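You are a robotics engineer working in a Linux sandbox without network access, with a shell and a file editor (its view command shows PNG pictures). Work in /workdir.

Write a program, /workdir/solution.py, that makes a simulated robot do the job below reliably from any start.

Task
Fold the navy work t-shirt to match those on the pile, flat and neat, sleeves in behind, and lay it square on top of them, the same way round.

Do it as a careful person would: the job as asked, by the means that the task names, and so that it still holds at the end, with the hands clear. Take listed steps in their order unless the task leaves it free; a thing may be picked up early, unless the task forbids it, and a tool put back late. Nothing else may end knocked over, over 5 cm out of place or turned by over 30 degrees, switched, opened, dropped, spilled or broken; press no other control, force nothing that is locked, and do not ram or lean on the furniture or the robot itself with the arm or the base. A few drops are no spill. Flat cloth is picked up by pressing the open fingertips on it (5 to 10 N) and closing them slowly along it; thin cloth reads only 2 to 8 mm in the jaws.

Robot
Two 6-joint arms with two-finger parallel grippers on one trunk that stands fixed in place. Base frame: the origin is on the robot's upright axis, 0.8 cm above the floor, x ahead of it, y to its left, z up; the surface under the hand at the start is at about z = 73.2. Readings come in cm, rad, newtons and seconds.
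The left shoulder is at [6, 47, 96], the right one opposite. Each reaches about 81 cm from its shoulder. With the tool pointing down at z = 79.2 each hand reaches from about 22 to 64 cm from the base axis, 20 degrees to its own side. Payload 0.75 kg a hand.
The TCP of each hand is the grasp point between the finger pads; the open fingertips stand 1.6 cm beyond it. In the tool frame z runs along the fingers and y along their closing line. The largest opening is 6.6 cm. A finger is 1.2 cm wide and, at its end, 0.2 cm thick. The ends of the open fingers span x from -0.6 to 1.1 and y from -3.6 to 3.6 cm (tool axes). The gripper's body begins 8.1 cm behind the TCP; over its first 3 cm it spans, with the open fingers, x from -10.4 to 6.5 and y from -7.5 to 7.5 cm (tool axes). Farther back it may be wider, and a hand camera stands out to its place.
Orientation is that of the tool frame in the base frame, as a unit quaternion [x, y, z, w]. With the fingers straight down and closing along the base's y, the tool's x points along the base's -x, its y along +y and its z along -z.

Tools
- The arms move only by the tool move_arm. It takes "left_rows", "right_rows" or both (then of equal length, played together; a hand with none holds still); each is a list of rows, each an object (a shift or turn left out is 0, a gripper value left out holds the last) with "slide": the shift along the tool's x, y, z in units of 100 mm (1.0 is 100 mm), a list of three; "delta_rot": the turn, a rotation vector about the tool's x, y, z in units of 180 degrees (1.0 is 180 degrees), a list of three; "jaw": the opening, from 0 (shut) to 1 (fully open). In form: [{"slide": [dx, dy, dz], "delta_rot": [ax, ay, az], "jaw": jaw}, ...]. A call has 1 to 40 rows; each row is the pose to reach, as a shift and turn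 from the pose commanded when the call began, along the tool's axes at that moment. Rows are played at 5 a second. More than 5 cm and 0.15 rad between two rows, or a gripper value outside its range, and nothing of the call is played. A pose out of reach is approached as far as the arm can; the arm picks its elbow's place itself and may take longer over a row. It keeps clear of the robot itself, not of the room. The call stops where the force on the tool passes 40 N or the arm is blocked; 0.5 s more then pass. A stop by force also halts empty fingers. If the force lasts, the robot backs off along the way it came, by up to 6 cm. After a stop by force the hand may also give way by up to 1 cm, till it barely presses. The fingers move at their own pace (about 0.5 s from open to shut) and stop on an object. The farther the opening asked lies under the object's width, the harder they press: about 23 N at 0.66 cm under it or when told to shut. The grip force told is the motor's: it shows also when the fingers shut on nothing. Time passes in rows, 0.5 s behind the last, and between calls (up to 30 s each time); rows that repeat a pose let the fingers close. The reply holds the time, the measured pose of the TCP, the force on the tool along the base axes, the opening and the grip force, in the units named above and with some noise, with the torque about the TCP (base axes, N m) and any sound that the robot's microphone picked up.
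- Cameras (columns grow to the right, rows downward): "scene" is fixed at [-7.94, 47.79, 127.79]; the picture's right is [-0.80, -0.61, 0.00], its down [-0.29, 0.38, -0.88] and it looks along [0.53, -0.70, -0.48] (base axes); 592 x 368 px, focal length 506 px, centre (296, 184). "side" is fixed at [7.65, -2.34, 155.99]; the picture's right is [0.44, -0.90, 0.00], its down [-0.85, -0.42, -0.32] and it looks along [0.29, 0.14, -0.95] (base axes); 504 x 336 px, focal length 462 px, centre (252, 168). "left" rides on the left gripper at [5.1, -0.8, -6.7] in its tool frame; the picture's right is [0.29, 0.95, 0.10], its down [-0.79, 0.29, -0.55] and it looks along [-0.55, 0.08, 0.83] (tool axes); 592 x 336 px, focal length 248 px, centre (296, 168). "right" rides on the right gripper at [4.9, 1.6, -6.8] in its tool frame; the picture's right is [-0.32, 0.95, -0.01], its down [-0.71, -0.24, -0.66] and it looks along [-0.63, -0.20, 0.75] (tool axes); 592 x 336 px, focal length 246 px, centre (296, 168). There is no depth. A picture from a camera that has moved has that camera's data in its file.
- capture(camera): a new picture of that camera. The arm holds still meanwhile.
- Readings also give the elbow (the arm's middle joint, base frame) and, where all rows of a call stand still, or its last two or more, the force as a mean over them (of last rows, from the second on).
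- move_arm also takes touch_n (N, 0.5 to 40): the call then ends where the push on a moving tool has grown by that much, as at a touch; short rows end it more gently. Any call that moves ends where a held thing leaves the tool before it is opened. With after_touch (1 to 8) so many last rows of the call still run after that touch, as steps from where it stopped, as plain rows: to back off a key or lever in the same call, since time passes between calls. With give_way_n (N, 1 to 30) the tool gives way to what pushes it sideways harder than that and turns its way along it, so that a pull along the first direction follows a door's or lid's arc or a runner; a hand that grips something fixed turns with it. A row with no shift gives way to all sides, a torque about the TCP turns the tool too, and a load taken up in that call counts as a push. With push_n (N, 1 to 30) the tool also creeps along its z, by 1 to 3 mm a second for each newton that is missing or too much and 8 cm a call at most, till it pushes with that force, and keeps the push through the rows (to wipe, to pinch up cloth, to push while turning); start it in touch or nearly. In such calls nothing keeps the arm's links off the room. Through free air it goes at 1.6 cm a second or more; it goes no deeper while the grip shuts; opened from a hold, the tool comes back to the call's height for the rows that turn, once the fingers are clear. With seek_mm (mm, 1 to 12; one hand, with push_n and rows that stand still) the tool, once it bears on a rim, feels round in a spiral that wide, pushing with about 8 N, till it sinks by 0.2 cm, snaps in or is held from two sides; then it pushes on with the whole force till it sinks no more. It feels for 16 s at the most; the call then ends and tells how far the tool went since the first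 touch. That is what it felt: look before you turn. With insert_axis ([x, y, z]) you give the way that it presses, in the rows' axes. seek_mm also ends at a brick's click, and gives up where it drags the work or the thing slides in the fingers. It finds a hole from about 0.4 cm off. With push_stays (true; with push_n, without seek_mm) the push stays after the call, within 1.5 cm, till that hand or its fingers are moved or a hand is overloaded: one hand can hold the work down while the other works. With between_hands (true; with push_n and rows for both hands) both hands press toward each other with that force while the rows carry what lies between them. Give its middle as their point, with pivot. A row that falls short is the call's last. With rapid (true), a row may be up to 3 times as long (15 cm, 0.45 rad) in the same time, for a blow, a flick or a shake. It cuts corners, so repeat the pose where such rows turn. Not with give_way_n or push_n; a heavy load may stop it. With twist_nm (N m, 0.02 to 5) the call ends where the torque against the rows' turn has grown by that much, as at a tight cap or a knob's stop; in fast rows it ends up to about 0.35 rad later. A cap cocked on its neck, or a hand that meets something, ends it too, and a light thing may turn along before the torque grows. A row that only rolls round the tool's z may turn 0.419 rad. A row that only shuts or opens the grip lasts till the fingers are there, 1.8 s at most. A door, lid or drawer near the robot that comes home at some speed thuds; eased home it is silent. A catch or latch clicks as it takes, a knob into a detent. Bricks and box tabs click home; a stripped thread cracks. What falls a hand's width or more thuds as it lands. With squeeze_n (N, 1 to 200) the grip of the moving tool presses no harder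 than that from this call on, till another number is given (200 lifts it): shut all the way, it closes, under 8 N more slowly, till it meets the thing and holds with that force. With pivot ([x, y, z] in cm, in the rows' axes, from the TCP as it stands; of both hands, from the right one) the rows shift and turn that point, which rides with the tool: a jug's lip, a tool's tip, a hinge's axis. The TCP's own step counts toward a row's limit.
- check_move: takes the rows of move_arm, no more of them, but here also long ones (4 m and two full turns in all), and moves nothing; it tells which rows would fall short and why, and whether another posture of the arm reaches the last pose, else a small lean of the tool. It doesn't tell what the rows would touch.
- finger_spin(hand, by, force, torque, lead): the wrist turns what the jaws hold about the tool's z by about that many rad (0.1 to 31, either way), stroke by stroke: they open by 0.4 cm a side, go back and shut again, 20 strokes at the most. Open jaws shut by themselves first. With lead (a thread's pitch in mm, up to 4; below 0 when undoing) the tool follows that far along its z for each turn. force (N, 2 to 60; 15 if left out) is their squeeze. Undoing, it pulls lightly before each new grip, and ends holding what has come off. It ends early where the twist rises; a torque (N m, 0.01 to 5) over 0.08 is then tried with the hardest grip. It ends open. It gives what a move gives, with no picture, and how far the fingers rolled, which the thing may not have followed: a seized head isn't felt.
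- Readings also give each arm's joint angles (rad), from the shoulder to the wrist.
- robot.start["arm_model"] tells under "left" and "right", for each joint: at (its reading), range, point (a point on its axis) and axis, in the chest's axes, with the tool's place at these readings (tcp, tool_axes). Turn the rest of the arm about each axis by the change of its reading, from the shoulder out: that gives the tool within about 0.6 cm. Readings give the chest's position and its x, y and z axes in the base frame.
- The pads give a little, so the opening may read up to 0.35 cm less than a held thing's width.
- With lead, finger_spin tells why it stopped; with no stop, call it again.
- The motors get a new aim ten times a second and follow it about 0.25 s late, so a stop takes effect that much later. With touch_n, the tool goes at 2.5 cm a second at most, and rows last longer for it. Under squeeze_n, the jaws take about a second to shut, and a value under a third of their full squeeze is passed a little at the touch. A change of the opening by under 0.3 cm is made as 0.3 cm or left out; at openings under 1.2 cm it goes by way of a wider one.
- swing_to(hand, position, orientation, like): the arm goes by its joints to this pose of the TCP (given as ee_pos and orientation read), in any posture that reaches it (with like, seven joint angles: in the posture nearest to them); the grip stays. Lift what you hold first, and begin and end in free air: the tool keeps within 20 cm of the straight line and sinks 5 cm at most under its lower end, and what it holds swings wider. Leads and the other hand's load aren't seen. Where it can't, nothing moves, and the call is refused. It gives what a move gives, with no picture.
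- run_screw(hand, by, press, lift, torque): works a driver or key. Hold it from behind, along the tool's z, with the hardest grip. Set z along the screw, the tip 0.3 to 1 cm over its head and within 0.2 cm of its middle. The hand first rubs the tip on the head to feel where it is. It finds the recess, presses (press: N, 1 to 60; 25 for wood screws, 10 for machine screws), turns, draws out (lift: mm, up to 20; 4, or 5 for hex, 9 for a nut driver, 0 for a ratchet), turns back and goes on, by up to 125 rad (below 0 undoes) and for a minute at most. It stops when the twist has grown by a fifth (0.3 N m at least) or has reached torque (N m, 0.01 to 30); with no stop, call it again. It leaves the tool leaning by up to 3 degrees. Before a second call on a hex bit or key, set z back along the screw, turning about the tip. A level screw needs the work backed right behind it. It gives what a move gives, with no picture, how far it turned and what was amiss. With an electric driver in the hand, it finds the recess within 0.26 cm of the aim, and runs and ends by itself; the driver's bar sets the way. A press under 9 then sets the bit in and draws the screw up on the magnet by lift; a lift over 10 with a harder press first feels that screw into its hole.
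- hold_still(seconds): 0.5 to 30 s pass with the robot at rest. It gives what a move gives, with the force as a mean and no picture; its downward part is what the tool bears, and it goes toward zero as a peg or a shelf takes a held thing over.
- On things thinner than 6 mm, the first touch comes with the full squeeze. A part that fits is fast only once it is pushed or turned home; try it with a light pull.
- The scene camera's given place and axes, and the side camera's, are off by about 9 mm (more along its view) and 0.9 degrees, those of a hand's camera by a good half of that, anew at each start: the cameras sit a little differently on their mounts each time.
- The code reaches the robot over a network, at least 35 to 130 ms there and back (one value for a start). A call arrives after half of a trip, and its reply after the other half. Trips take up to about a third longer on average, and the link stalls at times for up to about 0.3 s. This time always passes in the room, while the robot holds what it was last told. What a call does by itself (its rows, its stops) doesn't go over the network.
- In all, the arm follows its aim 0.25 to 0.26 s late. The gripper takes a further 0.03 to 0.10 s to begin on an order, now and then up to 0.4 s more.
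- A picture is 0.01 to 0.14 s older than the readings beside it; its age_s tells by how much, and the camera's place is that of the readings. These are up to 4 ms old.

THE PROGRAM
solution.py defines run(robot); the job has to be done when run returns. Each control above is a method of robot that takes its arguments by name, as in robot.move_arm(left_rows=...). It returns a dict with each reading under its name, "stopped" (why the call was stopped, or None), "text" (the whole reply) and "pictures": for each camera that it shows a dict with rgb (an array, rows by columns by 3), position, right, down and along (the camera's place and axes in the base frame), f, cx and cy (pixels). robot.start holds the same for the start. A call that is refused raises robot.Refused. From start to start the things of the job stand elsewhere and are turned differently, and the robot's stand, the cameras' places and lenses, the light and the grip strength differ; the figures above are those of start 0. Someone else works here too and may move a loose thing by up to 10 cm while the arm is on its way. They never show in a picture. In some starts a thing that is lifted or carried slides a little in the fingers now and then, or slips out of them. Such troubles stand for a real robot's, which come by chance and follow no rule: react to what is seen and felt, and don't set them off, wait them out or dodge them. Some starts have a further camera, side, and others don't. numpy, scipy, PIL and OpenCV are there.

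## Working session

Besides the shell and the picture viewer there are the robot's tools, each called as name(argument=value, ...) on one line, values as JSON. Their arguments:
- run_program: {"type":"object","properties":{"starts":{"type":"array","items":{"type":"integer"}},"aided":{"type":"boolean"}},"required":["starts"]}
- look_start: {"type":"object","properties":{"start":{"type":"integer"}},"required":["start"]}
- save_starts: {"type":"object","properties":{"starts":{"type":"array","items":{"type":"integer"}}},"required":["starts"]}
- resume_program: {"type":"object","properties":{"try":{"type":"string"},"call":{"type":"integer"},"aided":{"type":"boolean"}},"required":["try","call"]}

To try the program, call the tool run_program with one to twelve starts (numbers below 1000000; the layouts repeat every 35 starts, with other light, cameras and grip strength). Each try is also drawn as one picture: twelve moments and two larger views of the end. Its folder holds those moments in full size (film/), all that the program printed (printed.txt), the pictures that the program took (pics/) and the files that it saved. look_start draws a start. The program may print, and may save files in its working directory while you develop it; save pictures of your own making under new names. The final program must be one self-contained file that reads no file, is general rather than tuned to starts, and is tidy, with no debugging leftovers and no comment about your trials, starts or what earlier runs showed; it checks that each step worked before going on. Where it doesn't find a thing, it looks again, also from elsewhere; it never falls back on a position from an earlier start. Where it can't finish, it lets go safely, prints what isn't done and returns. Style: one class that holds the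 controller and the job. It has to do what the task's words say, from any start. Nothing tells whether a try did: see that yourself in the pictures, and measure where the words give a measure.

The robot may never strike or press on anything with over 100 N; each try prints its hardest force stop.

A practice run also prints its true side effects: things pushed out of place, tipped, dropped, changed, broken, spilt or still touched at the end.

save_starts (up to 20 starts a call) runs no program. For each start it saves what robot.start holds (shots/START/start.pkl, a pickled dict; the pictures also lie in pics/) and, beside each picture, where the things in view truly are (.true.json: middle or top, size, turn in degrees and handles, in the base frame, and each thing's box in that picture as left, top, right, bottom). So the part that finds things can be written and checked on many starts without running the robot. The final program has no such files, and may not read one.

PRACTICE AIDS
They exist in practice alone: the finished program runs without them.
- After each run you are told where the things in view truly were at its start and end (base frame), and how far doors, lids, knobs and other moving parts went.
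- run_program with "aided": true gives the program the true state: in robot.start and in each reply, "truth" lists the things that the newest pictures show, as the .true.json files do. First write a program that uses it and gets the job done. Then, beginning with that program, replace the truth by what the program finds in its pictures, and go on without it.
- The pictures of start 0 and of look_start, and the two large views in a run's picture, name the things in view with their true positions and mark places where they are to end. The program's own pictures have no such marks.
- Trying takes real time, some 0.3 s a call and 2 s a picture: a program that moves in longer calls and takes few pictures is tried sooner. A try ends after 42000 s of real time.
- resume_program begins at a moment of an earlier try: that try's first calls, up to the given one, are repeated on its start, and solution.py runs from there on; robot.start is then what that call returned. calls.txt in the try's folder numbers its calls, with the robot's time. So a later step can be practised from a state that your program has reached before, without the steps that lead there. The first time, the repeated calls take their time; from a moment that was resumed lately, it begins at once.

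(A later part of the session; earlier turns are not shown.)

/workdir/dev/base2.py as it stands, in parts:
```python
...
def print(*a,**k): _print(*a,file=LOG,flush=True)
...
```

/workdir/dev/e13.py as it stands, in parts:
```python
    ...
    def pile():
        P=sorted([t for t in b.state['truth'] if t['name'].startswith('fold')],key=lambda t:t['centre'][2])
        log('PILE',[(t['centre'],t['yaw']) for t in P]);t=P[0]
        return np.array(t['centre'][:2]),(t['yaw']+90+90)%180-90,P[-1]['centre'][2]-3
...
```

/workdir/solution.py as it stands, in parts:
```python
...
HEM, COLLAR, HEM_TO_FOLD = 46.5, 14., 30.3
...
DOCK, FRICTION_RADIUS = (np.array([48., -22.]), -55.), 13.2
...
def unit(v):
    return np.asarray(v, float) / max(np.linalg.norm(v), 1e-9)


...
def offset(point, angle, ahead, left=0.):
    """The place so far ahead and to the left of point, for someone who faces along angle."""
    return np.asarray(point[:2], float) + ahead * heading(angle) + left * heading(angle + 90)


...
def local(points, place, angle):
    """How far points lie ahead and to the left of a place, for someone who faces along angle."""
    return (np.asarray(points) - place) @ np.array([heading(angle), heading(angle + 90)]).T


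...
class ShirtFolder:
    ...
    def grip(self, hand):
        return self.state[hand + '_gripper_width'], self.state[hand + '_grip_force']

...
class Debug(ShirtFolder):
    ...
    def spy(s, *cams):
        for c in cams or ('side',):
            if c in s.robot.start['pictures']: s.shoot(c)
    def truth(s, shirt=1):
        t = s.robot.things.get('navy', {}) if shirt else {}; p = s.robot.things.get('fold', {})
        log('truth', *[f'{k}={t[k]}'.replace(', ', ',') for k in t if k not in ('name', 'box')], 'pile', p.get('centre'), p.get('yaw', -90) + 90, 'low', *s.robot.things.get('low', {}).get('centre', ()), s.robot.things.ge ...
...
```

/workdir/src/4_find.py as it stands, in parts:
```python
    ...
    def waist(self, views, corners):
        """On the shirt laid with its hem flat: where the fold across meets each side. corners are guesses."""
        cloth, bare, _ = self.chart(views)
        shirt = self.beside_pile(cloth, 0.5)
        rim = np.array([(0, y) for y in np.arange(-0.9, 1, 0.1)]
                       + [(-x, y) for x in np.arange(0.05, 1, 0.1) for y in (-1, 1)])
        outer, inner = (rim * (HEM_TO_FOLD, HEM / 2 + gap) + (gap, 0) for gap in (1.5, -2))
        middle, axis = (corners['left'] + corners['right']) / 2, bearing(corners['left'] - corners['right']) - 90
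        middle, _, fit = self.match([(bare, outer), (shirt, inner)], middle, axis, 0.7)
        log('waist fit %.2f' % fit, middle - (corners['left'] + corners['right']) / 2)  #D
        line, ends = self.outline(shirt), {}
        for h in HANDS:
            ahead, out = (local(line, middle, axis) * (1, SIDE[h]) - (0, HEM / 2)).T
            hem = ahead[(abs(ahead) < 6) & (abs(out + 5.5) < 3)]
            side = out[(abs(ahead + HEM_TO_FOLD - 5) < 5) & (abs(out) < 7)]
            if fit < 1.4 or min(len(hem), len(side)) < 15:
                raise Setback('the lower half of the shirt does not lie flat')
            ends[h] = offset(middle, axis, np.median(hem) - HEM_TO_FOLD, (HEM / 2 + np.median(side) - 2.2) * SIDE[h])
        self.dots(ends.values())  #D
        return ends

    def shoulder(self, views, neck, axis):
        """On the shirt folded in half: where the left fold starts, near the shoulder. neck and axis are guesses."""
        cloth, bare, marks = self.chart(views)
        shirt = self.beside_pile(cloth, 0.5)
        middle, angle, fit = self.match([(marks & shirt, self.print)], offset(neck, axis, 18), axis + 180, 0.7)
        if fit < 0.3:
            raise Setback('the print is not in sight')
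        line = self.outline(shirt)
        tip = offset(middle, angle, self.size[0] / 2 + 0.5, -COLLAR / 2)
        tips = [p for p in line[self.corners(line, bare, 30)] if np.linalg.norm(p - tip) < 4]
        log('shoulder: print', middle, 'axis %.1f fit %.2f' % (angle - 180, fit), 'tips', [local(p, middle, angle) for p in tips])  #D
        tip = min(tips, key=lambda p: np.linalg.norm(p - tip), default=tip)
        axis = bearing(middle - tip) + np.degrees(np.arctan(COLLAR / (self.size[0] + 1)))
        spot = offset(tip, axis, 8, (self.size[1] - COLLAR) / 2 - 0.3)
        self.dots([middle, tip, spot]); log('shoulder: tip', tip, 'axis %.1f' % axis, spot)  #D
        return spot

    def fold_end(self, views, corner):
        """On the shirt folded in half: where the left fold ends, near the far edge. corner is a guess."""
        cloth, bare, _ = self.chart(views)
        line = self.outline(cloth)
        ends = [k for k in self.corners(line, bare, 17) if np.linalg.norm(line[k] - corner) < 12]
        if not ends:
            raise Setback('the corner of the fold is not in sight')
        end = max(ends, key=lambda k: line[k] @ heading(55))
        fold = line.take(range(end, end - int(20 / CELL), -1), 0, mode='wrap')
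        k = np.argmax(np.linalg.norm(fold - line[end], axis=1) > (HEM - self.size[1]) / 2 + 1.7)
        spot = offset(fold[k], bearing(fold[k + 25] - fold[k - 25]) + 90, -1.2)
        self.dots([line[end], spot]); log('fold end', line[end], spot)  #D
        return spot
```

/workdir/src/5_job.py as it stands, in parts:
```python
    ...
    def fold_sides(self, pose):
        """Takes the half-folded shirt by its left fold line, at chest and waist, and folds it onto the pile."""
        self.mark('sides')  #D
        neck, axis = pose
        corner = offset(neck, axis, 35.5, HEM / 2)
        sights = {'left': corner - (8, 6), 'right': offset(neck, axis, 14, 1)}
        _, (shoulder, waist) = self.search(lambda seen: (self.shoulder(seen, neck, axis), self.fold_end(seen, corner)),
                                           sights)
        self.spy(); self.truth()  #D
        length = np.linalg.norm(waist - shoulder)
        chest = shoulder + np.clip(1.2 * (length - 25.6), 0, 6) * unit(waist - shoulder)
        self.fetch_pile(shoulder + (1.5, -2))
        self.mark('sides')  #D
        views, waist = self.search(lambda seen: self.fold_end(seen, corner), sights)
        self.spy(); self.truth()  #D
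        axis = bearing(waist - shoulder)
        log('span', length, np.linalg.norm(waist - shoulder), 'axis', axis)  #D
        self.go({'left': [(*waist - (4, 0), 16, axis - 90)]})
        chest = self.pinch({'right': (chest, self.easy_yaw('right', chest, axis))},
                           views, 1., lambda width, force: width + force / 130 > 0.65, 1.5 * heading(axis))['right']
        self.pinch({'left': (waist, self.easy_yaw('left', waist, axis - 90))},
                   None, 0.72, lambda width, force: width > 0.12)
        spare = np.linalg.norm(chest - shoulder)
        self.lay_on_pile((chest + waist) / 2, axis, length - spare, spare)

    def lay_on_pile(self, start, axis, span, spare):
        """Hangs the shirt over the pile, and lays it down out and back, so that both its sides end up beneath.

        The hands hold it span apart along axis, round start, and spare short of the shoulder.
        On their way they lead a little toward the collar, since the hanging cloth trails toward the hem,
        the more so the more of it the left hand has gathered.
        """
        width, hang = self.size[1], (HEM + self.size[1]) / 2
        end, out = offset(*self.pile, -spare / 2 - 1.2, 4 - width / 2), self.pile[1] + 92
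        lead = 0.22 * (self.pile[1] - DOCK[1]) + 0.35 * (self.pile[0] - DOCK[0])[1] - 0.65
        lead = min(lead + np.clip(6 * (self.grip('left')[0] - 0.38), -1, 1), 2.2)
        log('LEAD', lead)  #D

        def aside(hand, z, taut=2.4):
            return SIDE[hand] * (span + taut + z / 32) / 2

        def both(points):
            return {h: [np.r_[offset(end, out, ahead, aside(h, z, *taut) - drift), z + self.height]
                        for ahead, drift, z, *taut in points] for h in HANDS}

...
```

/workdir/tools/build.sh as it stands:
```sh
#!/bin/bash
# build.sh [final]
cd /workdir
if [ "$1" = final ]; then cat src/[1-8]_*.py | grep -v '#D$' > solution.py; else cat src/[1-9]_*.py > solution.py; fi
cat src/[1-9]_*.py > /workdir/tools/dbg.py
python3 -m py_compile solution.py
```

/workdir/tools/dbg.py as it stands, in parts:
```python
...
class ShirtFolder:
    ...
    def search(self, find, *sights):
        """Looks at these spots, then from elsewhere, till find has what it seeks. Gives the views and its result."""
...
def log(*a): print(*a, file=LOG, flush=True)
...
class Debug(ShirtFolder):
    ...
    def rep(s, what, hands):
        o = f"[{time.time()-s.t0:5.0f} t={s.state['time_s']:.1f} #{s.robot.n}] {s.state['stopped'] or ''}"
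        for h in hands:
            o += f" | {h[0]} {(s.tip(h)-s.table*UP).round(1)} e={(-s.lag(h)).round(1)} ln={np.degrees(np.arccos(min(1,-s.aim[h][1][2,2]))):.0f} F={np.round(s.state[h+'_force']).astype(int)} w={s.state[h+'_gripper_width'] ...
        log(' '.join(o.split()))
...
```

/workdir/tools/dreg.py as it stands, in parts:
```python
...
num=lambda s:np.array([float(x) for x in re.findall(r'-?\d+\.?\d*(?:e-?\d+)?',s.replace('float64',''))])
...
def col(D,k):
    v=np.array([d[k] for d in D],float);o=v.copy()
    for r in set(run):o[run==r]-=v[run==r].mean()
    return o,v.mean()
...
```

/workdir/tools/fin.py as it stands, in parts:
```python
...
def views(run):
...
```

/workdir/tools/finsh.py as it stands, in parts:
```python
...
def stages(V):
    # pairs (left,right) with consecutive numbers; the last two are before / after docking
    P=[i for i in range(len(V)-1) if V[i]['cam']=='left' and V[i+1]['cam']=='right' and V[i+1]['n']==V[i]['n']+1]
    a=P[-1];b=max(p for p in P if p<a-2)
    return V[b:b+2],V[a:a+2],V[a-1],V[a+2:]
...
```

```bash
cd /workdir/tools && cat > dreg4.py <<'EOF'
from dreg import *
for y,f in zip(Y,F): y.update(Lx=(y['tLx']+y['bLx'])/2,Rx=(y['tRx']+y['bRx'])/2,Ly=(y['tLy']+y['bLy'])/2,Ry=(y['tRy']+y['bRy'])/2)
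for (r,s),f in zip(names,F):
    t=open(f'/workdir/runs/{r}_start{s}/log.txt').read();m=re.search(r'^LEAD (\S+)',t,re.M)
    f['lead']=float(m[1]) if m else (min(0.22*(f['da']+55)+0.35*(f['dy']+22)-.65,2.2) if r=='066' else 0.)
def fit(y,ks):
    v=col(Y,y)[0];A=np.array([col(F,k)[0] for k in ks]).T;P=np.linalg.pinv(A);c=P@v;s=np.std(v-A@c)
    print('%-5s %.1f %.2f -> %.2f'%(y,col(Y,y)[1],v.std(),s),*['%s %.2f±%.2f'%p for p in zip(ks,c,s*N(P,axis=1))])
for y in 'Lx Rx shear nx pa Ly Ry bLy tLy z'.split():fit(y,'lead da dx dy wL wy shy L'.split())
for r in sorted(set(run)): print(r,*['%s %.1f/%.1f'%(k,np.mean([d[k] for d,q in zip(D,run) if q==r]),np.std([d[k] for d,q in zip(D,run) if q==r])) for D,k in [(F,'lead'),(Y,'shear'),(Y,'Lx'),(Y,'Rx'),(Y,'nx'),(Y,'pa')]])
EOF
python3 dreg4.py 049 052 057 058 061 066 069 079
```

```text
Lx    -0.8 1.26 -> 0.82 lead 1.41±0.20 da -0.19±0.05 dx -0.12±0.08 dy -0.28±0.12 wL -6.33±1.46 wy -0.13±0.11 shy -0.51±0.19 L 0.12±0.09
Rx    -0.9 0.66 -> 0.52 lead -0.22±0.13 da -0.02±0.03 dx -0.11±0.05 dy -0.02±0.08 wL 0.62±0.93 wy 0.02±0.07 shy 0.03±0.12 L -0.17±0.06
shear 0.2 1.34 -> 0.90 lead 1.63±0.22 da -0.16±0.05 dx -0.01±0.09 dy -0.26±0.13 wL -6.95±1.60 wy -0.15±0.12 shy -0.54±0.21 L 0.29±0.10
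nx    17.1 1.11 -> 0.84 lead 0.77±0.20 da -0.06±0.05 dx -0.19±0.08 dy -0.45±0.12 wL -3.74±1.49 wy 0.05±0.11 shy -0.84±0.19 L 0.10±0.09
pa    -1.6 3.36 -> 2.12 lead -2.52±0.52 da 0.27±0.13 dx 0.22±0.21 dy 0.42±0.31 wL 8.63±3.77 wy 1.85±0.27 shy 0.14±0.49 L -0.38±0.24
Ly    13.2 0.72 -> 0.58 lead -0.21±0.14 da -0.01±0.03 dx 0.07±0.06 dy 0.11±0.08 wL 0.53±1.03 wy -0.31±0.07 shy -0.40±0.13 L 0.11±0.07
Ry    -13.7 0.79 -> 0.71 lead 0.25±0.17 da -0.08±0.04 dx 0.15±0.07 dy -0.03±0.10 wL -2.51±1.27 wy -0.16±0.09 shy -0.21±0.17 L 0.02±0.08
bLy   12.4 1.06 -> 0.87 lead 0.20±0.21 da -0.13±0.05 dx 0.11±0.09 dy 0.26±0.13 wL -0.18±1.55 wy -0.23±0.11 shy -0.52±0.20 L 0.22±0.10
tLy   14.0 0.90 -> 0.76 lead -0.62±0.18 da 0.10±0.05 dx 0.03±0.08 dy -0.03±0.11 wL 1.24±1.35 wy -0.39±0.10 shy -0.29±0.18 L -0.01±0.09
z     4.7 0.35 -> 0.33 lead -0.05±0.08 da -0.02±0.02 dx -0.03±0.03 dy 0.01±0.05 wL -0.41±0.58 wy 0.01±0.04 shy 0.00±0.08 L -0.01±0.04
049 lead 0.0/0.0 shear -0.5/1.3 Lx -0.5/1.4 Rx 0.0/0.8 nx 17.8/0.9 pa -1.4/3.7
052 lead 0.0/0.0 shear -0.9/1.8 Lx -1.4/1.7 Rx -0.5/0.5 nx 17.0/1.0 pa -0.6/3.0
057 lead 0.0/0.0 shear 0.5/1.2 Lx -0.6/1.1 Rx -1.1/0.5 nx 17.2/0.8 pa -1.9/3.1
058 lead 0.0/0.0 shear 1.0/1.4 Lx 0.1/1.4 Rx -1.0/0.7 nx 17.7/1.2 pa -3.4/3.3
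061 lead 0.0/0.0 shear -1.4/1.4 Lx -2.1/1.5 Rx -0.8/0.6 nx 15.9/2.2 pa -0.7/4.5
066 lead 0.4/1.0 shear 0.3/1.6 Lx -0.9/1.1 Rx -1.2/0.9 nx 17.0/0.9 pa -0.5/3.6
069 lead 0.2/0.5 shear 0.6/1.1 Lx -0.9/1.0 Rx -1.6/0.4 nx 17.1/0.7 pa -1.3/2.8
079 lead 0.6/1.3 shear 1.0/1.2 Lx -0.1/0.7 Rx -1.1/0.6 nx 17.1/0.7 pa -2.4/2.5
```

```bash
cd /workdir && python3 - <<'EOF'
def sub(p,a,b):
    t=open(p).read();assert t.count(a)==1,(p,a);open(p,'w').write(t.replace(a,b))
F='src/4_find.py';J='src/5_job.py'
sub(F,'''        """On the shirt laid with its hem flat: where the fold across meets each side. corners are guesses."""
''','''        """On the shirt laid with its hem flat: where the fold across meets each side. corners are guesses.

        An upper half that is drawn over the table's edge comes out longer, so the fold then lies nearer the collar.
        """
        back = HEM_TO_FOLD + np.interp(self.edge(8), (20, 24), (0, 0.6))
''')
sub(F,'np.median(hem) - HEM_TO_FOLD,','np.median(hem) - back,')
sub(F,'''        """On the shirt folded in half: where the left fold starts, near the shoulder. neck and axis are guesses."""
''','''        """On the shirt folded in half: where the left fold starts, and the print's pose. neck and axis are guesses."""
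''')
sub(F,'''spot)  #D
        return spot

    def fold_end(self, views, corner):
        """On the shirt folded in half: where the left fold ends, near the far edge. corner is a guess."""
''','''spot)  #D
        return spot, (middle, angle)

    def fold_end(self, views, corner, inward=0.):
        """On the shirt folded in half: where the left fold ends, or that much farther inward. corner is a guess."""
''')
sub(F,'(HEM - self.size[1]) / 2 + 1.7)','(HEM - self.size[1]) / 2 + 1.7 + inward)')
t=open(F).read().rstrip('\n')+'''

    def fold_line(self, views, neck, axis, corner):
        """The left fold's start, its length, and how far its end is set inward to keep the print in the middle."""
        start, pose = self.shoulder(views, neck, axis)
        ends = np.array([start, self.fold_end(views, corner)])
        inward = np.clip(0.6 * ((0.35, 2.15) - local(ends, *pose)[:, 1] - self.size[1] / 2), -1.3, 1.3)
        log('INWARD', inward)  #D
        return offset(start, pose[1], 0, inward[0]), np.linalg.norm(ends[1] - start), inward[1]

'''
open(F,'w').write(t)
sub(J,'''        _, (shoulder, waist) = self.search(lambda seen: (self.shoulder(seen, neck, axis), self.fold_end(seen, corner)),
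                                           sights)
        self.spy(); self.truth()  #D
        length = np.linalg.norm(waist - shoulder)
        chest = shoulder + np.clip(1.2 * (length - 25.6), 0, 6) * unit(waist - shoulder)
''','''        views, (shoulder, length, inward) = self.search(lambda seen: self.fold_line(seen, neck, axis, corner), sights)
        self.spy(); self.truth()  #D
        chest = shoulder + np.clip(1.2 * (length - 25.6), 0, 6) * unit(self.fold_end(views, corner, inward) - shoulder)
''')
sub(J,'lambda seen: self.fold_end(seen, corner), sights)','lambda seen: self.fold_end(seen, corner, inward), sights)')
sub(J,'''        end, out = offset(*self.pile, -spare / 2 - 1.2, 4 - width / 2), self.pile[1] + 92
        lead = 0.22 * (self.pile[1] - DOCK[1]) + 0.35 * (self.pile[0] - DOCK[0])[1] - 0.65
        lead = min(lead + np.clip(6 * (self.grip('left')[0] - 0.38), -1, 1), 2.2)
''','''        (farther, leftward), turn = self.pile[0] - DOCK[0], self.pile[1] - DOCK[1]
        end, out = offset(*self.pile, 0.18 * farther - spare / 2 - 1, 4 - width / 2), self.pile[1] + 92
        lead = min(0.12 * turn + 0.3 * leftward + np.clip(4.5 * self.grip('left')[0] - 2, -1.1, 0.5), 2)
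''')
EOF
tail -c 300 old/src_073/4_find.py | cat -A | tail -3; tools/build.sh && python3 -c "import ast;ast.parse(open('solution.py').read())" && awk 'length>120 && !/#D$/' src/[1-5]*.py; cat > /tmp/t.py <<'EOF'
import sys
sys.path.insert(0,'/workdir/tools')
from finsh import *
for r in '077_486 077_491 077_494 075_478 075_480'.split():
    J,V=views(r.replace('_','_start'));B,A,D,R=stages(V)
    neck,axis=np.array([32.,-5.]),14.;corner=offset(neck,axis,35.5,HEM/2);J.pile=(np.array([45,-48.]),0.)
    s,l,i=J.fold_line(B,neck,axis,corner);print(r,J.shoulder(B,neck,axis)[0],s,l,i,J.fold_end(B,corner),J.fold_end(B,corner,i))
EOF
python3 /tmp/t.py
```

```text
        self.dots([line[end], spot]); log('fold end', line[end], spot)  #D$
        return spot$
$
077_486 [36.66 12.02] [36.65 12.06] 27.009310738818158 -1.2183955803958113 [63.52 14.86] [63.2  16.01]
077_491 [34.27  9.79] [34.24  9.89] 29.014796923286177 0.45718695771647083 [62.73 15.4 ] [62.84 15.02]
077_494 [34.15  9.77] [34.16  9.75] 29.68356644143234 -0.42814472253911295 [63.42 14.74] [63.3  15.11]
075_478 [34.43  9.89] [34.55  9.42] 29.431037715341876 1.273360167573993 [63.13 16.4 ] [63.46 15.06]
075_480 [36.47  8.08] [36.13  9.34] 27.658984984613994 -0.6696814005870056 [63.36 14.56] [63.22 15.13]
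```

```bash
cd /workdir; cp -r src old/src_080
```

```text
(no output)
```

run_program(starts=[595,596,597,599,602,606,607,608,618,623,625,626], aided=true)

```text
start 595: the program ran to its end; ended at 244 s after 152 calls; force stops 0; side effects: none; picture: runs/080_start595/film.png
truly, at the start (base frame, cm): navy work t-shirt middle [36.8, 7.3, 76.0], its own corners (two of the hem, then the upper outer ends) [[23.5, -7.2, 74.5], [22.0, 22.5, 74.7], [44.1, 30.5, 74.7], [38.9, -11.6, 76.7]], the middle of its top edge [50.0, 10.8, 75.1], 32% lying open
truly, at the end (base frame, cm): navy work t-shirt middle [45.1, -42.3, 79.7], its own corners (two of the hem, then the upper outer ends) [[54.2, -45.2, 79.3], [57.8, -45.0, 79.5], [53.8, -38.7, 80.0], [52.5, -49.2, 78.9]], the middle of its top edge [64.2, -40.6, 78.4], 27% lying open; folded work t-shirt middle [47.7, -41.6, 77.2], turned -91.0 degrees; folded work t-shirt middle [48.1, -43.1, 75.2], turned -91.0 degrees; punch comb middle [43.0, 67.7, 77.8], turned -84.0 degrees

start 596: the program ran to its end; ended at 238 s after 163 calls; force stops 0; side effects: none; picture: runs/080_start596/film.png
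truly, at the start (base frame, cm): navy work t-shirt middle [46.6, 5.2, 75.2], its own corners (two of the hem, then the upper outer ends) [[31.0, -6.8, 73.6], [34.7, 22.6, 73.9], [57.9, 26.7, 73.9], [45.4, -13.8, 75.9]], the middle of its top edge [60.3, 6.3, 74.3], 32% lying open
truly, at the end (base frame, cm): navy work t-shirt middle [60.9, -40.1, 78.6], its own corners (two of the hem, then the upper outer ends) [[73.7, -32.0, 77.5], [72.4, -40.1, 78.4], [66.5, -35.9, 78.6], [69.4, -44.3, 78.3]], the middle of its top edge [78.8, -36.8, 77.5], 29% lying open; folded work t-shirt middle [61.4, -39.6, 76.4], turned -77.0 degrees; folded work t-shirt middle [61.6, -40.6, 74.4], turned -79.0 degrees

start 597: the program ran to its end; ended at 240 s after 162 calls; force stops 0; side effects: none; picture: runs/080_start597/film.png
truly, at the start (base frame, cm): navy work t-shirt middle [41.9, 16.7, 74.8], its own corners (two of the hem, then the upper outer ends) [[26.9, 3.9, 73.3], [29.0, 33.5, 73.6], [52.0, 38.8, 73.6], [41.6, -2.4, 75.6]], the middle of its top edge [55.4, 18.5, 74.0], 32% lying open; folded work t-shirt middle [53.9, -35.8, 76.1], turned -89.0 degrees; folded work t-shirt middle [54.5, -36.8, 74.0], turned -91.0 degrees
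truly, at the end (base frame, cm): navy work t-shirt middle [51.5, -34.5, 78.2], its own corners (two of the hem, then the upper outer ends) [[61.0, -30.6, 77.6], [65.4, -39.0, 78.7], [63.0, -32.2, 78.7], [58.4, -40.4, 77.1]], the middle of its top edge [68.1, -34.1, 77.2], 28% lying open; folded work t-shirt middle [52.9, -34.6, 76.1], turned -88.0 degrees; folded work t-shirt middle [53.4, -35.8, 74.0], turned -90.0 degrees

start 599: the program ran to its end; ended at 270 s after 160 calls; force stops 0; side effects: none; picture: runs/080_start599/film.png
truly, at the start (base frame, cm): navy work t-shirt middle [46.4, 0.4, 74.8], its own corners (two of the hem, then the upper outer ends) [[29.6, -10.0, 73.3], [36.2, 19.0, 73.6], [59.7, 20.6, 73.6], [43.2, -18.4, 75.5]], the middle of its top edge [60.1, 0.1, 74.0], 32% lying open
truly, at the end (base frame, cm): navy work t-shirt middle [48.2, -47.7, 78.2], its own corners (two of the hem, then the upper outer ends) [[59.4, -43.7, 77.2], [61.1, -50.4, 77.2], [55.5, -44.5, 79.2], [57.7, -50.6, 77.1]], the middle of its top edge [66.6, -44.6, 77.2], 30% lying open; folded work t-shirt middle [49.1, -46.5, 76.1], turned -82.0 degrees; folded work t-shirt middle [50.2, -47.2, 74.0], turned -83.0 degrees

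start 602: the program ran to its end; ended at 265 s after 175 calls; force stops 0; side effects: none; picture: runs/080_start602/film.png
truly, at the start (base frame, cm): navy work t-shirt middle [35.0, -2.2, 75.5], its own corners (two of the hem, then the upper outer ends) [[19.8, -14.7, 74.0], [22.4, 14.9, 74.3], [45.5, 19.7, 74.3], [34.4, -21.2, 76.3]], the middle of its top edge [48.6, -0.6, 74.7], 32% lying open; folded work t-shirt middle [44.0, -50.1, 76.8], turned -86.0 degrees; folded work t-shirt middle [44.5, -50.1, 74.7], turned -89.0 degrees
truly, at the end (base frame, cm): navy work t-shirt middle [41.4, -47.1, 79.1], its own corners (two of the hem, then the upper outer ends) [[50.9, -46.9, 79.6], [53.0, -46.5, 79.4], [52.9, -44.6, 78.9], [47.9, -55.5, 78.3]], the middle of its top edge [60.6, -45.4, 77.9], 28% lying open; folded work t-shirt middle [43.1, -47.7, 76.8], turned -86.0 degrees; folded work t-shirt middle [43.4, -48.1, 74.7], turned -87.0 degrees

start 606: the program ran to its end; ended at 249 s after 158 calls; force stops 0; side effects: none; picture: runs/080_start606/film.png
truly, at the start (base frame, cm): navy work t-shirt middle [46.9, 3.1, 75.2], its own corners (two of the hem, then the upper outer ends) [[34.8, -12.5, 73.6], [30.9, 16.9, 73.9], [52.3, 26.7, 73.9], [50.5, -15.7, 75.9]], the middle of its top edge [59.8, 7.6, 74.3], 32% lying open
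truly, at the end (base frame, cm): navy work t-shirt middle [56.1, -45.7, 78.5], its own corners (two of the hem, then the upper outer ends) [[68.8, -42.6, 78.1], [68.1, -51.6, 77.8], [64.2, -42.5, 78.1], [64.9, -50.2, 77.5]], the middle of its top edge [74.2, -48.5, 77.5], 29% lying open; folded work t-shirt middle [55.8, -44.6, 76.4], turned -91.0 degrees; folded work t-shirt middle [56.9, -45.2, 74.4], turned -92.0 degrees

start 607: the program ran to its end; ended at 264 s after 168 calls; force stops 0; side effects: none; picture: runs/080_start607/film.png
truly, at the start (base frame, cm): navy work t-shirt middle [41.7, 0.4, 75.3], its own corners (two of the hem, then the upper outer ends) [[32.4, -17.0, 73.7], [23.7, 11.4, 74.0], [43.1, 24.6, 74.0], [48.4, -17.5, 76.0]], the middle of its top edge [53.7, 6.9, 74.4], 32% lying open; folded work t-shirt middle [46.7, -46.5, 76.5], turned -65.0 degrees
truly, at the end (base frame, cm): navy work t-shirt middle [44.6, -46.3, 78.8], its own corners (two of the hem, then the upper outer ends) [[55.2, -43.9, 77.9], [58.2, -44.4, 77.6], [52.3, -42.1, 78.5], [51.9, -49.0, 77.6]], the middle of its top edge [60.5, -37.3, 77.6], 28% lying open; folded work t-shirt middle [45.7, -44.1, 76.5], turned -65.0 degrees; folded work t-shirt middle [46.0, -45.2, 74.5], turned -68.0 degrees; punch comb middle [45.0, 63.7, 77.1], turned -86.0 degrees; punch comb middle [44.7, 68.4, 77.2], turned -86.0 degrees; punch comb middle [44.4, 73.2, 77.2], turned -86.0 degrees

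start 608: the program ran to its end; ended at 249 s after 156 calls; force stops 0; side effects: none; picture: runs/080_start608/film.png
truly, at the start (base frame, cm): navy work t-shirt middle [49.2, 9.0, 74.8], its own corners (two of the hem, then the upper outer ends) [[35.7, -5.3, 73.3], [34.6, 24.4, 73.5], [56.9, 32.0, 73.5], [51.0, -10.0, 75.5]], the middle of its top edge [62.5, 12.3, 73.9], 32% lying open; folded work t-shirt middle [58.7, -34.9, 76.0], turned -95.0 degrees
truly, at the end (base frame, cm): navy work t-shirt middle [58.0, -33.7, 78.2], its own corners (two of the hem, then the upper outer ends) [[69.0, -32.9, 78.2], [70.0, -39.5, 77.3], [66.9, -32.1, 79.2], [64.0, -39.2, 77.1]], the middle of its top edge [76.7, -36.4, 77.2], 30% lying open; folded work t-shirt middle [59.1, -34.0, 76.0], turned -99.0 degrees; folded work t-shirt middle [60.1, -35.1, 74.0], turned -99.0 degrees

start 618: the program ran to its end; ended at 263 s after 177 calls; force stops 0; side effects: none; picture: runs/080_start618/film.png
truly, at the start (base frame, cm): navy work t-shirt middle [44.5, -7.0, 76.7], its own corners (two of the hem, then the upper outer ends) [[29.7, -19.9, 75.1], [31.4, 9.7, 75.4], [54.3, 15.2, 75.4], [44.5, -26.0, 77.4]], the middle of its top edge [58.1, -5.0, 75.8], 32% lying open; folded work t-shirt middle [46.6, -46.5, 77.9], turned -108.0 degrees; folded work t-shirt middle [46.7, -47.1, 75.8], turned -111.0 degrees
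truly, at the end (base frame, cm): navy work t-shirt middle [45.3, -44.4, 80.0], its own corners (two of the hem, then the upper outer ends) [[57.8, -46.8, 79.0], [55.9, -49.4, 79.5], [54.0, -40.8, 79.9], [51.7, -50.9, 79.0]], the middle of its top edge [62.7, -51.8, 79.0], 28% lying open; folded work t-shirt middle [45.2, -46.7, 77.9], turned -108.0 degrees; folded work t-shirt middle [46.2, -48.0, 75.8], turned -109.0 degrees

start 623: the program ran to its end; ended at 277 s after 168 calls; force stops 0; side effects: none; picture: runs/080_start623/film.png
truly, at the start (base frame, cm): navy work t-shirt middle [46.7, -12.2, 74.9], its own corners (two of the hem, then the upper outer ends) [[33.5, -26.8, 73.3], [31.8, 2.8, 73.6], [53.9, 11.0, 73.6], [48.9, -31.2, 75.6]], the middle of its top edge [59.9, -8.7, 74.0], 31% lying open; folded work t-shirt middle [52.9, -52.0, 76.1], turned -70.0 degrees; folded work t-shirt middle [53.2, -53.1, 74.1], turned -73.0 degrees
truly, at the end (base frame, cm): navy work t-shirt middle [50.6, -53.6, 78.1], its own corners (two of the hem, then the upper outer ends) [[60.4, -47.1, 77.2], [65.9, -52.7, 77.2], [57.6, -52.0, 77.4], [55.8, -59.9, 77.2]], the middle of its top edge [66.6, -46.0, 77.2], 28% lying open; folded work t-shirt middle [52.2, -51.4, 76.1], turned -71.0 degrees; folded work t-shirt middle [53.2, -52.3, 74.1], turned -73.0 degrees

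start 625: the program ran to its end; ended at 257 s after 162 calls; force stops 0; side effects: none; picture: runs/080_start625/film.png
truly, at the start (base frame, cm): navy work t-shirt middle [46.3, 2.4, 75.6], its own corners (two of the hem, then the upper outer ends) [[33.7, -12.7, 74.0], [30.8, 16.9, 74.3], [52.6, 25.9, 74.3], [49.2, -16.4, 76.3]], the middle of its top edge [59.4, 6.5, 74.7], 32% lying open; folded work t-shirt middle [46.8, -39.7, 76.8], turned -102.0 degrees; folded work t-shirt middle [47.0, -40.8, 74.8], turned -105.0 degrees
truly, at the end (base frame, cm): navy work t-shirt middle [43.5, -38.0, 79.1], its own corners (two of the hem, then the upper outer ends) [[49.6, -41.7, 79.9], [54.5, -43.7, 78.6], [51.8, -37.7, 79.6], [50.0, -44.8, 77.9]], the middle of its top edge [62.8, -42.0, 78.0], 28% lying open; folded work t-shirt middle [46.2, -38.6, 76.8], turned -104.0 degrees; folded work t-shirt middle [47.2, -39.8, 74.8], turned -106.0 degrees

start 626: the program ran to its end; ended at 261 s after 178 calls; force stops 0; side effects: none; picture: runs/080_start626/film.png
truly, at the start (base frame, cm): navy work t-shirt middle [35.6, 12.7, 75.1], its own corners (two of the hem, then the upper outer ends) [[25.5, -4.2, 73.5], [18.1, 24.6, 73.8], [38.2, 36.8, 73.8], [41.4, -5.5, 75.8]], the middle of its top edge [47.9, 18.7, 74.2], 32% lying open; folded work t-shirt middle [43.7, -32.9, 76.3], turned -92.0 degrees; folded work t-shirt middle [44.3, -34.0, 74.3], turned -95.0 degrees
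truly, at the end (base frame, cm): navy work t-shirt middle [40.5, -31.8, 78.4], its own corners (two of the hem, then the upper outer ends) [[50.6, -31.3, 78.0], [52.9, -36.7, 77.5], [48.7, -29.8, 79.1], [46.9, -37.7, 77.5]], the middle of its top edge [59.3, -31.3, 77.4], 30% lying open; folded work t-shirt middle [43.1, -31.6, 76.3], turned -91.0 degrees; folded work t-shirt middle [43.6, -32.6, 74.3], turned -93.0 degrees
```

```bash
cd /workdir; cat > tools/rep.sh <<'EOF'
#!/bin/bash
# rep.sh RUN : truth table, key log lines and end views of a debug run
cd /workdir; python3 tools/tru.py $1; A=""
for d in runs/$1_start*; do s=${d##*start}; A="$A $1_$s:return:right"
echo $s $(grep -hE "^(INWARD|span|PINCH sides|inspect|TUG|LEAD|TROUBLE)" $d/log.txt | sed -E "s/([0-9]\.[0-9]{2})[0-9]+/\1/g; s/PINCH sides//; s/[]{}'():[]//g; s/inspect//; s/ axis.*//; s/fit [0-9.]+//; s/INWARD/in/; s/right/r/; s/left/l/"); done
python3 tools/pk.py 4 $A
EOF
chmod +x tools/rep.sh; tools/rep.sh 080
```

```text
 595  16.0  11.6 -19.0   9.5 -16.1 -13.8  15.1 -13.2  16.5   1.3  -2.6  -0.7   5.7   6.6  -3.5  10.2  -3.2
 596  15.9  13.9 -16.4  12.8 -18.1 -13.2  14.0 -15.2  17.6  -1.2  -0.6  -0.4   4.5  13.7   4.6  10.6  -3.0
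 597  15.7  14.8 -19.0  12.0 -17.5 -12.7  15.6 -14.5  15.2  -0.0  -1.4   0.1   4.2   8.2   3.7  12.3  -4.8
 599  15.9  13.6 -17.8  10.8 -16.5 -14.6  14.3 -15.4  17.6  -0.6  -1.1  -1.1   4.4  10.6   1.3  11.3  -5.5
 602  16.5  13.2 -17.8  12.4 -16.6 -12.0  15.0 -13.4  17.6   1.1  -1.7   0.7   5.2   7.8   0.3  10.0   0.5
 606  18.4  13.0 -15.7  10.6 -16.9 -13.6  16.1 -16.3  18.5  -3.6   0.3  -1.1   4.7  13.0   2.2  12.4  -6.8
 607  16.0  11.8 -18.4  10.9 -15.7 -14.9  13.8 -13.7  16.3  -0.1  -1.9  -1.5   5.7   8.7  -3.8  11.2  -5.6
 608  16.0  14.1 -17.5  13.1 -16.2 -13.2  15.9 -13.6  17.8   0.4  -1.1   0.1   4.5   9.6   2.6  11.6  -3.7
 618  14.9  15.8 -16.9  13.4 -17.6 -10.9  14.5 -12.6  18.2   0.6  -0.6   2.2   4.5  12.0   3.8  11.0   0.7
 623  14.8  11.3 -18.3  12.2 -17.1 -15.5  13.6 -15.6  15.4   0.4  -2.2  -1.6   4.6   9.2   1.4  12.5  -5.7
 625  16.1  13.4 -19.4  10.4 -17.7 -14.0  14.6 -13.9  16.9   0.7  -2.8  -0.1   5.2   4.0  -2.2   9.3  -2.9
 626  15.2  14.2 -19.8  11.7 -18.0 -13.2  13.8 -15.3  16.2   0.6  -2.6  -0.2   4.6   7.5   0.4   9.9  -4.9
      topL        botL        botR        topR        neck        centre      top   hemR        hemL
 med  16.0  13.5 -18.0  11.8 -17.0 -13.4  14.6 -14.2  17.3   0.4  -1.5  -0.3   4.6   8.9   1.4  11.1  -4.3
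 std   0.9   1.3   1.2   1.2   0.8   1.2   0.8   1.1   1.0   1.3   0.9   1.0   0.5   2.6   2.7   1.0   2.3
595 in 0.34 -0.74 span 26.89 27.42 0 r 0.44, 27.9 0 l 0.32, 28.3 LEAD -1.28 beyond 1.6 ends -18.6 17.2 angle 0.8 0.8 1.76
596 in 0.14 -0.54 span 28.21 28.49 0 r 0.61, 22.7 0 l 0.42, 23.0 LEAD 1.18 beyond 1.1 ends -16.1 17.4 angle 2.5 1.48 1.48
597 in 0.29 -0.54 span 28.90 29.57 0 r 0.65, 32.6 0 l 0.3, 33.1 LEAD -0.46 beyond 2.0 ends -19.4 17.0 angle 3.9 1.83 0.94
599 in 0.03 0.56 span 28.76 29.07 0 r 0.64, 19.1 0 l 0.38, 25.0 LEAD 0.00 beyond 1.8 ends -18.1 17.2 angle -2.5 1.19 0.73
602 in -0.04 1.09 span 26.98 27.50 0 r 0.49, 21.4 0 l 0.4, 17.7 LEAD 0.15 beyond 1.2 ends -18.6 18.3 angle 0.6 1.58 2.86
606 in 0.14 -0.77 span 28.82 29.41 0 r 0.62, 28.7 0 l 0.36, 32.6 LEAD -0.05 beyond 2.1 ends -16.2 19.0 angle -7.4 2.73 -0.88
607 in 0.08 -1.3 span 25.07 25.29 0 r 0.53, 19.9 0 l 0.38, 31.0 LEAD 0.60 beyond 0.4 ends -17.6 16.9 angle 4.8 1.1 0.96
608 in -0.18 -0.01 span 27.69 28.24 0 r 0.55, 33.0 0 l 0.35, 32.7 LEAD -0.34 beyond 0.9 ends -18.1 17.1 angle -1.5 2.33 0.44
618 in 0.86 0.83 span 28.72 29.13 0 r 0.62, 20.3 0 l 0.23, 22.5 LEAD -0.75 beyond 2.8 ends -15.9 19.7 angle -2.0 1.77 0.91 TUG -12.1 -1.9 beyond 2.3 ends -17.0 17.1 angle 8.8 -1.9 0.94
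623 in -0.37 -0.71 span 27.88 28.05 0 r 0.54, 33.3 0 l 0.38, 33.1 LEAD -0.64 beyond 1.6 ends -19.3 15.1 angle 6.0 -0.82 1.12 TUG 10.7 2.1 beyond 0.5 ends -17.7 15.9 angle -4.1 1.15 0.03
625 in 0.1 0.37 span 28.62 29.23 0 r 0.55, 29.1 0 l 0.36, 28.9 LEAD -0.44 beyond 2.3 ends -20.2 17.4 angle -1.9 0.91 2.47
626 in 0.05 -0.3 span 28.46 29.14 0 r 0.52, 32.8 0 l 0.39, 33.0 LEAD 0.01 beyond 2.2 ends -18.8 17.3 angle 2.4 1.12 1.54
```

View /workdir/view/a.png

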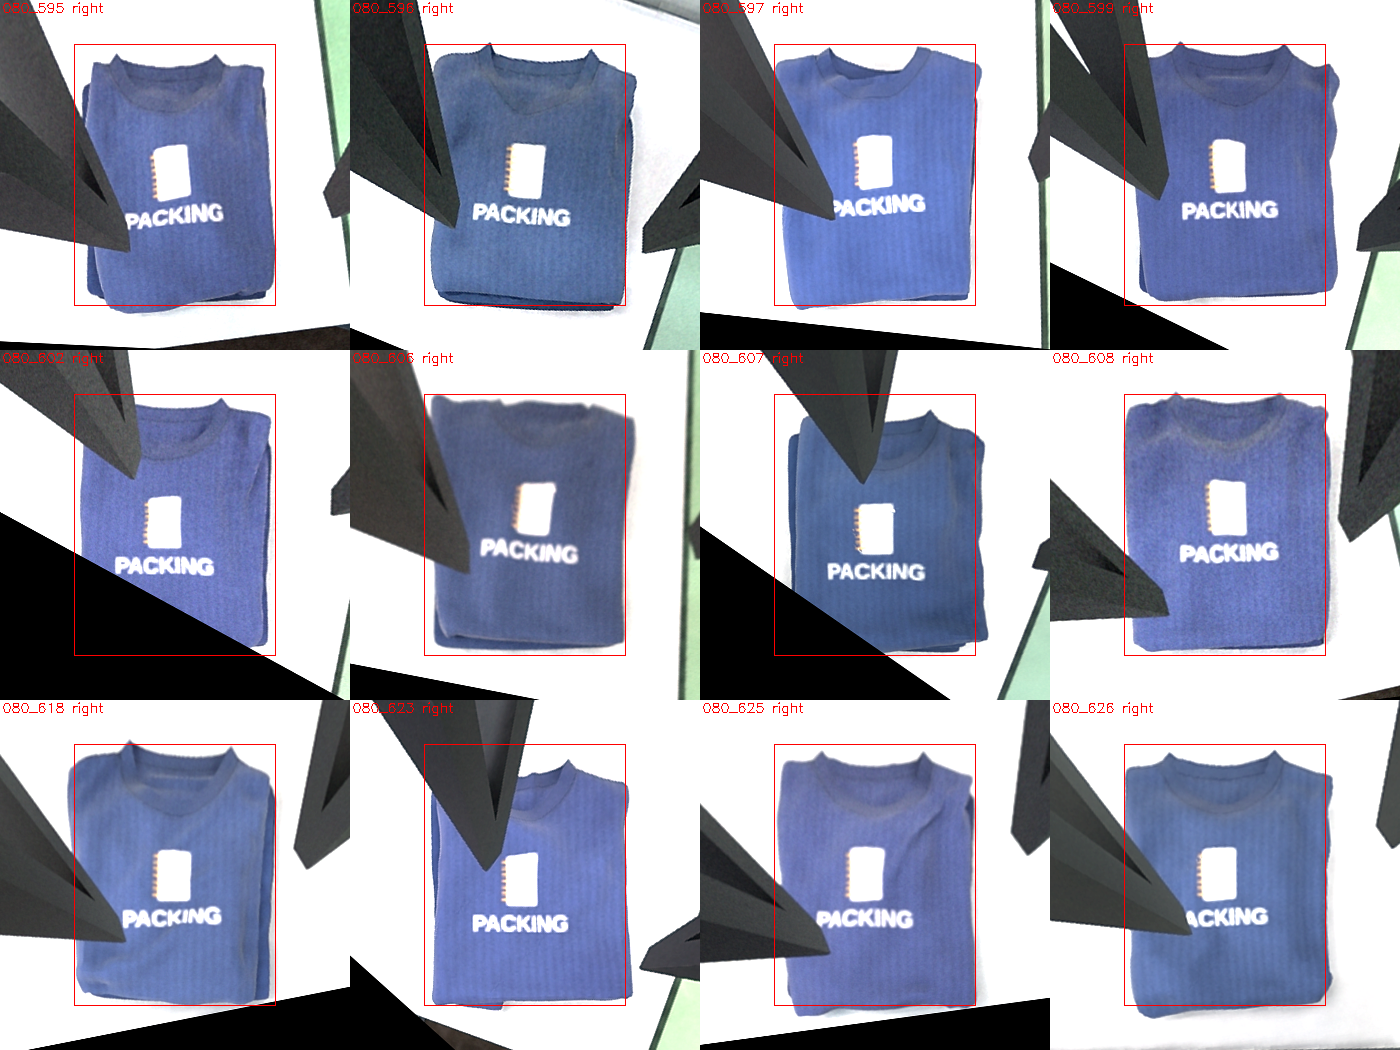

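```bash
cd /workdir/tools && cat > dreg5.py <<'EOF'
from dreg import *
def hands(l): return {h:(num(p),num(e),float(ln),float(w),float(f)) for h,p,e,ln,w,f in re.findall(r'\| ([lr]) \[(.*?)\] e=\[(.*?)\] ln=(\d+).*?w=([\d.]+)/(\d+)',l)}
for y,f in zip(Y,F): y.update(Lx=(y['tLx']+y['bLx'])/2,Rx=(y['tRx']+y['bRx'])/2,Ly=(y['tLy']+y['bLy'])/2,Ry=(y['tRy']+y['bRy'])/2)
for (r,s),f,y in zip(names,F,Y):
    t=open(f'/workdir/runs/{r}_start{s}/log.txt').read();m=re.search(r'^LEAD (\S+)',t,re.M)
    f['lead']=float(m[1]) if m else (min(0.22*(f['da']+55)+0.35*(f['dy']+22)-.65,2.2) if r=='066' else 0.)
    L=t.split('\n');i=max(k for k,l in enumerate(L) if l.startswith('PINCH sides'));j=next(k for k in range(i,len(L)) if L[k].startswith('truth'))
    H=[hands(l) for l in L[i:j] if l[:1]=='['][-1];tab=num([l for l in L if l.startswith('table')][0])[0]
    oc=num(L[j].split('own_corners=')[1])[:12].reshape(4,3)-(0,0,tab);R,Lf=H['r'][0],H['l'][0];u=(R-Lf)/N(R-Lf)
    nk=num(L[j].split('neck=')[1])[:3]-(0,0,tab)
    f.update(hRu=(oc[0]-Lf)@u,hRz=oc[0,2]-R[2],hLu=(oc[1]-Lf)@u,hLz=oc[1,2]-R[2],sp=N(R-Lf),wRh=H['r'][3],wLh=H['l'][3],fR=H['r'][4],nku=(nk-Lf)@u,nkz=nk[2]-R[2])
    f['wRc']=f['wR']+f['fR']/130
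    for k in 'hRu hRz hLu hLz'.split():y[k]=f[k]
if __name__=='__main__':
  for n,f,y in sorted(zip(names,F,Y),key=lambda a:a[1]['hRz'])[:14]+sorted(zip(names,F,Y),key=lambda a:a[1]['hRz'])[14::8]:
    print(*n,*['%s %.1f'%(k,f[k]) for k in 'hRz hRu hLz hLu sp hemL L'.split()],'w %.2f %.2f %.2f'%(f['wRc'],f['wRh'],f['wLh']),*['%s %.1f'%(k,y[k]) for k in 'bLx Ly z'.split()])
  for y in 'hRz hRu Lx Ly bLy z cy Ry'.split():
    v,mu=col(Y,y);c=[(abs(np.corrcoef(col(F,x)[0],v)[0,1]),x,np.polyfit(col(F,x)[0],v,1)[0]) for x in F[0] if x!=y]
    print('%-5s %.1f sd %.2f:'%(y,mu,v.std()),' '.join('%s %.2f(%.2f)'%(x,r,s) for r,x,s in sorted(c)[::-1][:7]))
EOF
python3 dreg5.py 049 052 057 058 061 066 069 079 080
```

```text
066 416 hRz -38.3 hRu 22.7 hLz -4.5 hLu 28.1 sp 26.2 hemL 26.0 L 27.6 w 0.84 0.56 0.50 bLx -19.9 Ly 13.0 z 4.4
049 300 hRz -38.0 hRu 22.8 hLz -6.9 hLu 27.6 sp 26.5 hemL 25.1 L 28.8 w 0.67 0.48 0.42 bLx -16.4 Ly 14.1 z 4.7
069 446 hRz -37.5 hRu 23.6 hLz -5.7 hLu 27.1 sp 26.2 hemL 27.3 L 28.0 w 0.75 0.55 0.36 bLx -19.8 Ly 12.4 z 4.5
080 607 hRz -37.5 hRu 22.8 hLz -6.4 hLu 27.0 sp 26.9 hemL 23.0 L 25.0 w 0.68 0.49 0.35 bLx -17.9 Ly 11.5 z 5.8
069 436 hRz -37.1 hRu 24.7 hLz -5.3 hLu 29.3 sp 26.2 hemL 25.6 L 28.4 w 0.78 0.56 0.33 bLx -18.2 Ly 11.9 z 4.8
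057 327 hRz -36.9 hRu 25.2 hLz -5.6 hLu 28.3 sp 26.4 hemL 28.0 L 28.4 w 0.79 0.51 0.30 bLx -18.6 Ly 12.4 z 4.5
049 289 hRz -36.7 hRu 24.4 hLz -3.8 hLu 29.3 sp 26.8 hemL 28.1 L 26.4 w 0.74 0.61 0.38 bLx -19.3 Ly 13.7 z 4.3
058 341 hRz -36.6 hRu 21.5 hLz -3.9 hLu 27.7 sp 25.8 hemL 27.3 L 27.2 w 0.88 0.69 0.30 bLx -18.2 Ly 12.8 z 4.3
058 349 hRz -36.6 hRu 23.6 hLz -5.3 hLu 27.8 sp 27.4 hemL 25.8 L 26.9 w 0.76 0.51 0.34 bLx -19.5 Ly 12.5 z 4.9
049 305 hRz -36.6 hRu 24.1 hLz -5.2 hLu 28.7 sp 26.2 hemL 27.9 L 27.9 w 0.75 0.56 0.48 bLx -18.7 Ly 13.2 z 4.4
080 595 hRz -36.5 hRu 23.3 hLz -6.7 hLu 26.4 sp 27.8 hemL 26.0 L 26.7 w 0.66 0.44 0.25 bLx -18.9 Ly 10.9 z 5.7
079 464 hRz -36.4 hRu 25.0 hLz -5.0 hLu 28.0 sp 25.9 hemL 25.9 L 28.5 w 0.73 0.58 0.45 bLx -17.0 Ly 12.0 z 4.5
079 486 hRz -36.4 hRu 25.8 hLz -5.0 hLu 30.5 sp 26.2 hemL 29.5 L 25.2 w 0.80 0.51 0.31 bLx -17.7 Ly 13.3 z 5.3
079 492 hRz -36.3 hRu 25.7 hLz -5.8 hLu 27.8 sp 26.7 hemL 27.0 L 26.9 w 0.74 0.52 0.36 bLx -16.1 Ly 12.1 z 4.9
080 626 hRz -36.2 hRu 23.4 hLz -7.2 hLu 26.7 sp 25.6 hemL 23.6 L 28.4 w 0.77 0.46 0.36 bLx -19.3 Ly 12.9 z 4.5
069 447 hRz -35.7 hRu 24.9 hLz -5.7 hLu 28.9 sp 25.9 hemL 27.0 L 28.5 w 0.82 0.59 0.33 bLx -19.4 Ly 13.2 z 4.6
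079 461 hRz -35.4 hRu 25.4 hLz -7.2 hLu 27.7 sp 26.7 hemL 25.7 L 28.5 w 0.69 0.50 0.29 bLx -17.0 Ly 13.1 z 5.5
057 331 hRz -35.0 hRu 18.9 hLz -8.7 hLu 25.1 sp 26.9 hemL 27.5 L 27.7 w 0.66 0.47 0.35 bLx -17.5 Ly 13.4 z 4.7
061 313 hRz -34.8 hRu 24.5 hLz -7.3 hLu 26.4 sp 26.7 hemL 23.7 L 27.8 w 0.75 0.55 0.33 bLx -19.9 Ly 13.1 z 4.3
069 434 hRz -34.6 hRu 28.6 hLz -7.5 hLu 28.4 sp 26.9 hemL 25.1 L 26.8 w 0.76 0.55 0.40 bLx -16.0 Ly 13.8 z 4.5
066 412 hRz -34.1 hRu 28.4 hLz -8.6 hLu 29.0 sp 26.5 hemL 26.3 L 28.4 w 0.76 0.61 0.34 bLx -17.4 Ly 13.7 z 4.5
080 606 hRz -33.8 hRu 29.0 hLz -4.2 hLu 30.6 sp 26.1 hemL 27.7 L 28.7 w 0.84 0.60 0.32 bLx -16.1 Ly 11.9 z 4.6
049 295 hRz -33.6 hRu 26.4 hLz -8.2 hLu 29.2 sp 26.2 hemL 28.6 L 27.5 w 0.74 0.59 0.35 bLx -18.0 Ly 13.9 z 5.1
057 325 hRz -32.7 hRu 16.8 hLz -10.2 hLu 24.2 sp 26.6 hemL 22.4 L 28.2 w 0.75 0.45 0.30 bLx -17.5 Ly 13.3 z 5.2
hRz   -34.7 sd 1.36: hLz 0.64(-0.51) hRu 0.40(0.21) L 0.40(0.51) nkz 0.37(0.42) hemR 0.35(0.21) Tn 0.33(0.45) far 0.33(0.99)
hRu   25.6 sd 2.63: hLu 0.60(1.04) wRh 0.41(17.28) hRz 0.40(0.78) nkz 0.39(0.88) poff 0.38(-2.22) wR 0.36(16.68) wy 0.33(-0.96)
Lx    -0.8 sd 1.23: hRu 0.50(0.24) nku 0.41(0.46) da 0.34(-0.12) dx 0.34(-0.23) poff 0.32(-0.87) pw 0.29(0.50) wy 0.28(-0.37)
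Ly    13.1 sd 0.75: poff 0.52(-0.86) ey 0.51(0.67) wy 0.44(-0.36) hRz 0.42(0.23) far 0.38(0.63) shp 0.34(0.26) hLz 0.33(-0.15)
bLy   12.3 sd 1.06: poff 0.42(-0.97) ey 0.39(0.72) wy 0.36(-0.41) ea 0.35(-0.28) L 0.32(0.31) hRz 0.31(0.24) shp 0.30(0.33)
z     4.7 sd 0.38: wR 0.34(-2.26) wRh 0.32(-1.93) moved 0.27(-0.07) wRc 0.27(-2.16) hLu 0.25(-0.06) hemL 0.23(-0.06) da 0.22(-0.02)
cy    -0.1 sd 0.59: ey 0.67(0.69) hLz 0.44(-0.15) poff 0.42(-0.55) L 0.39(0.21) shp 0.38(0.23) hRz 0.37(0.16) wy 0.37(-0.23)
Ry    -13.7 sd 0.81: ey 0.57(0.81) sp 0.37(0.54) hLz 0.36(-0.17) hLu 0.33(-0.18) poff 0.33(-0.58) wRc 0.32(-5.49) Tshy 0.29(-0.49)
```

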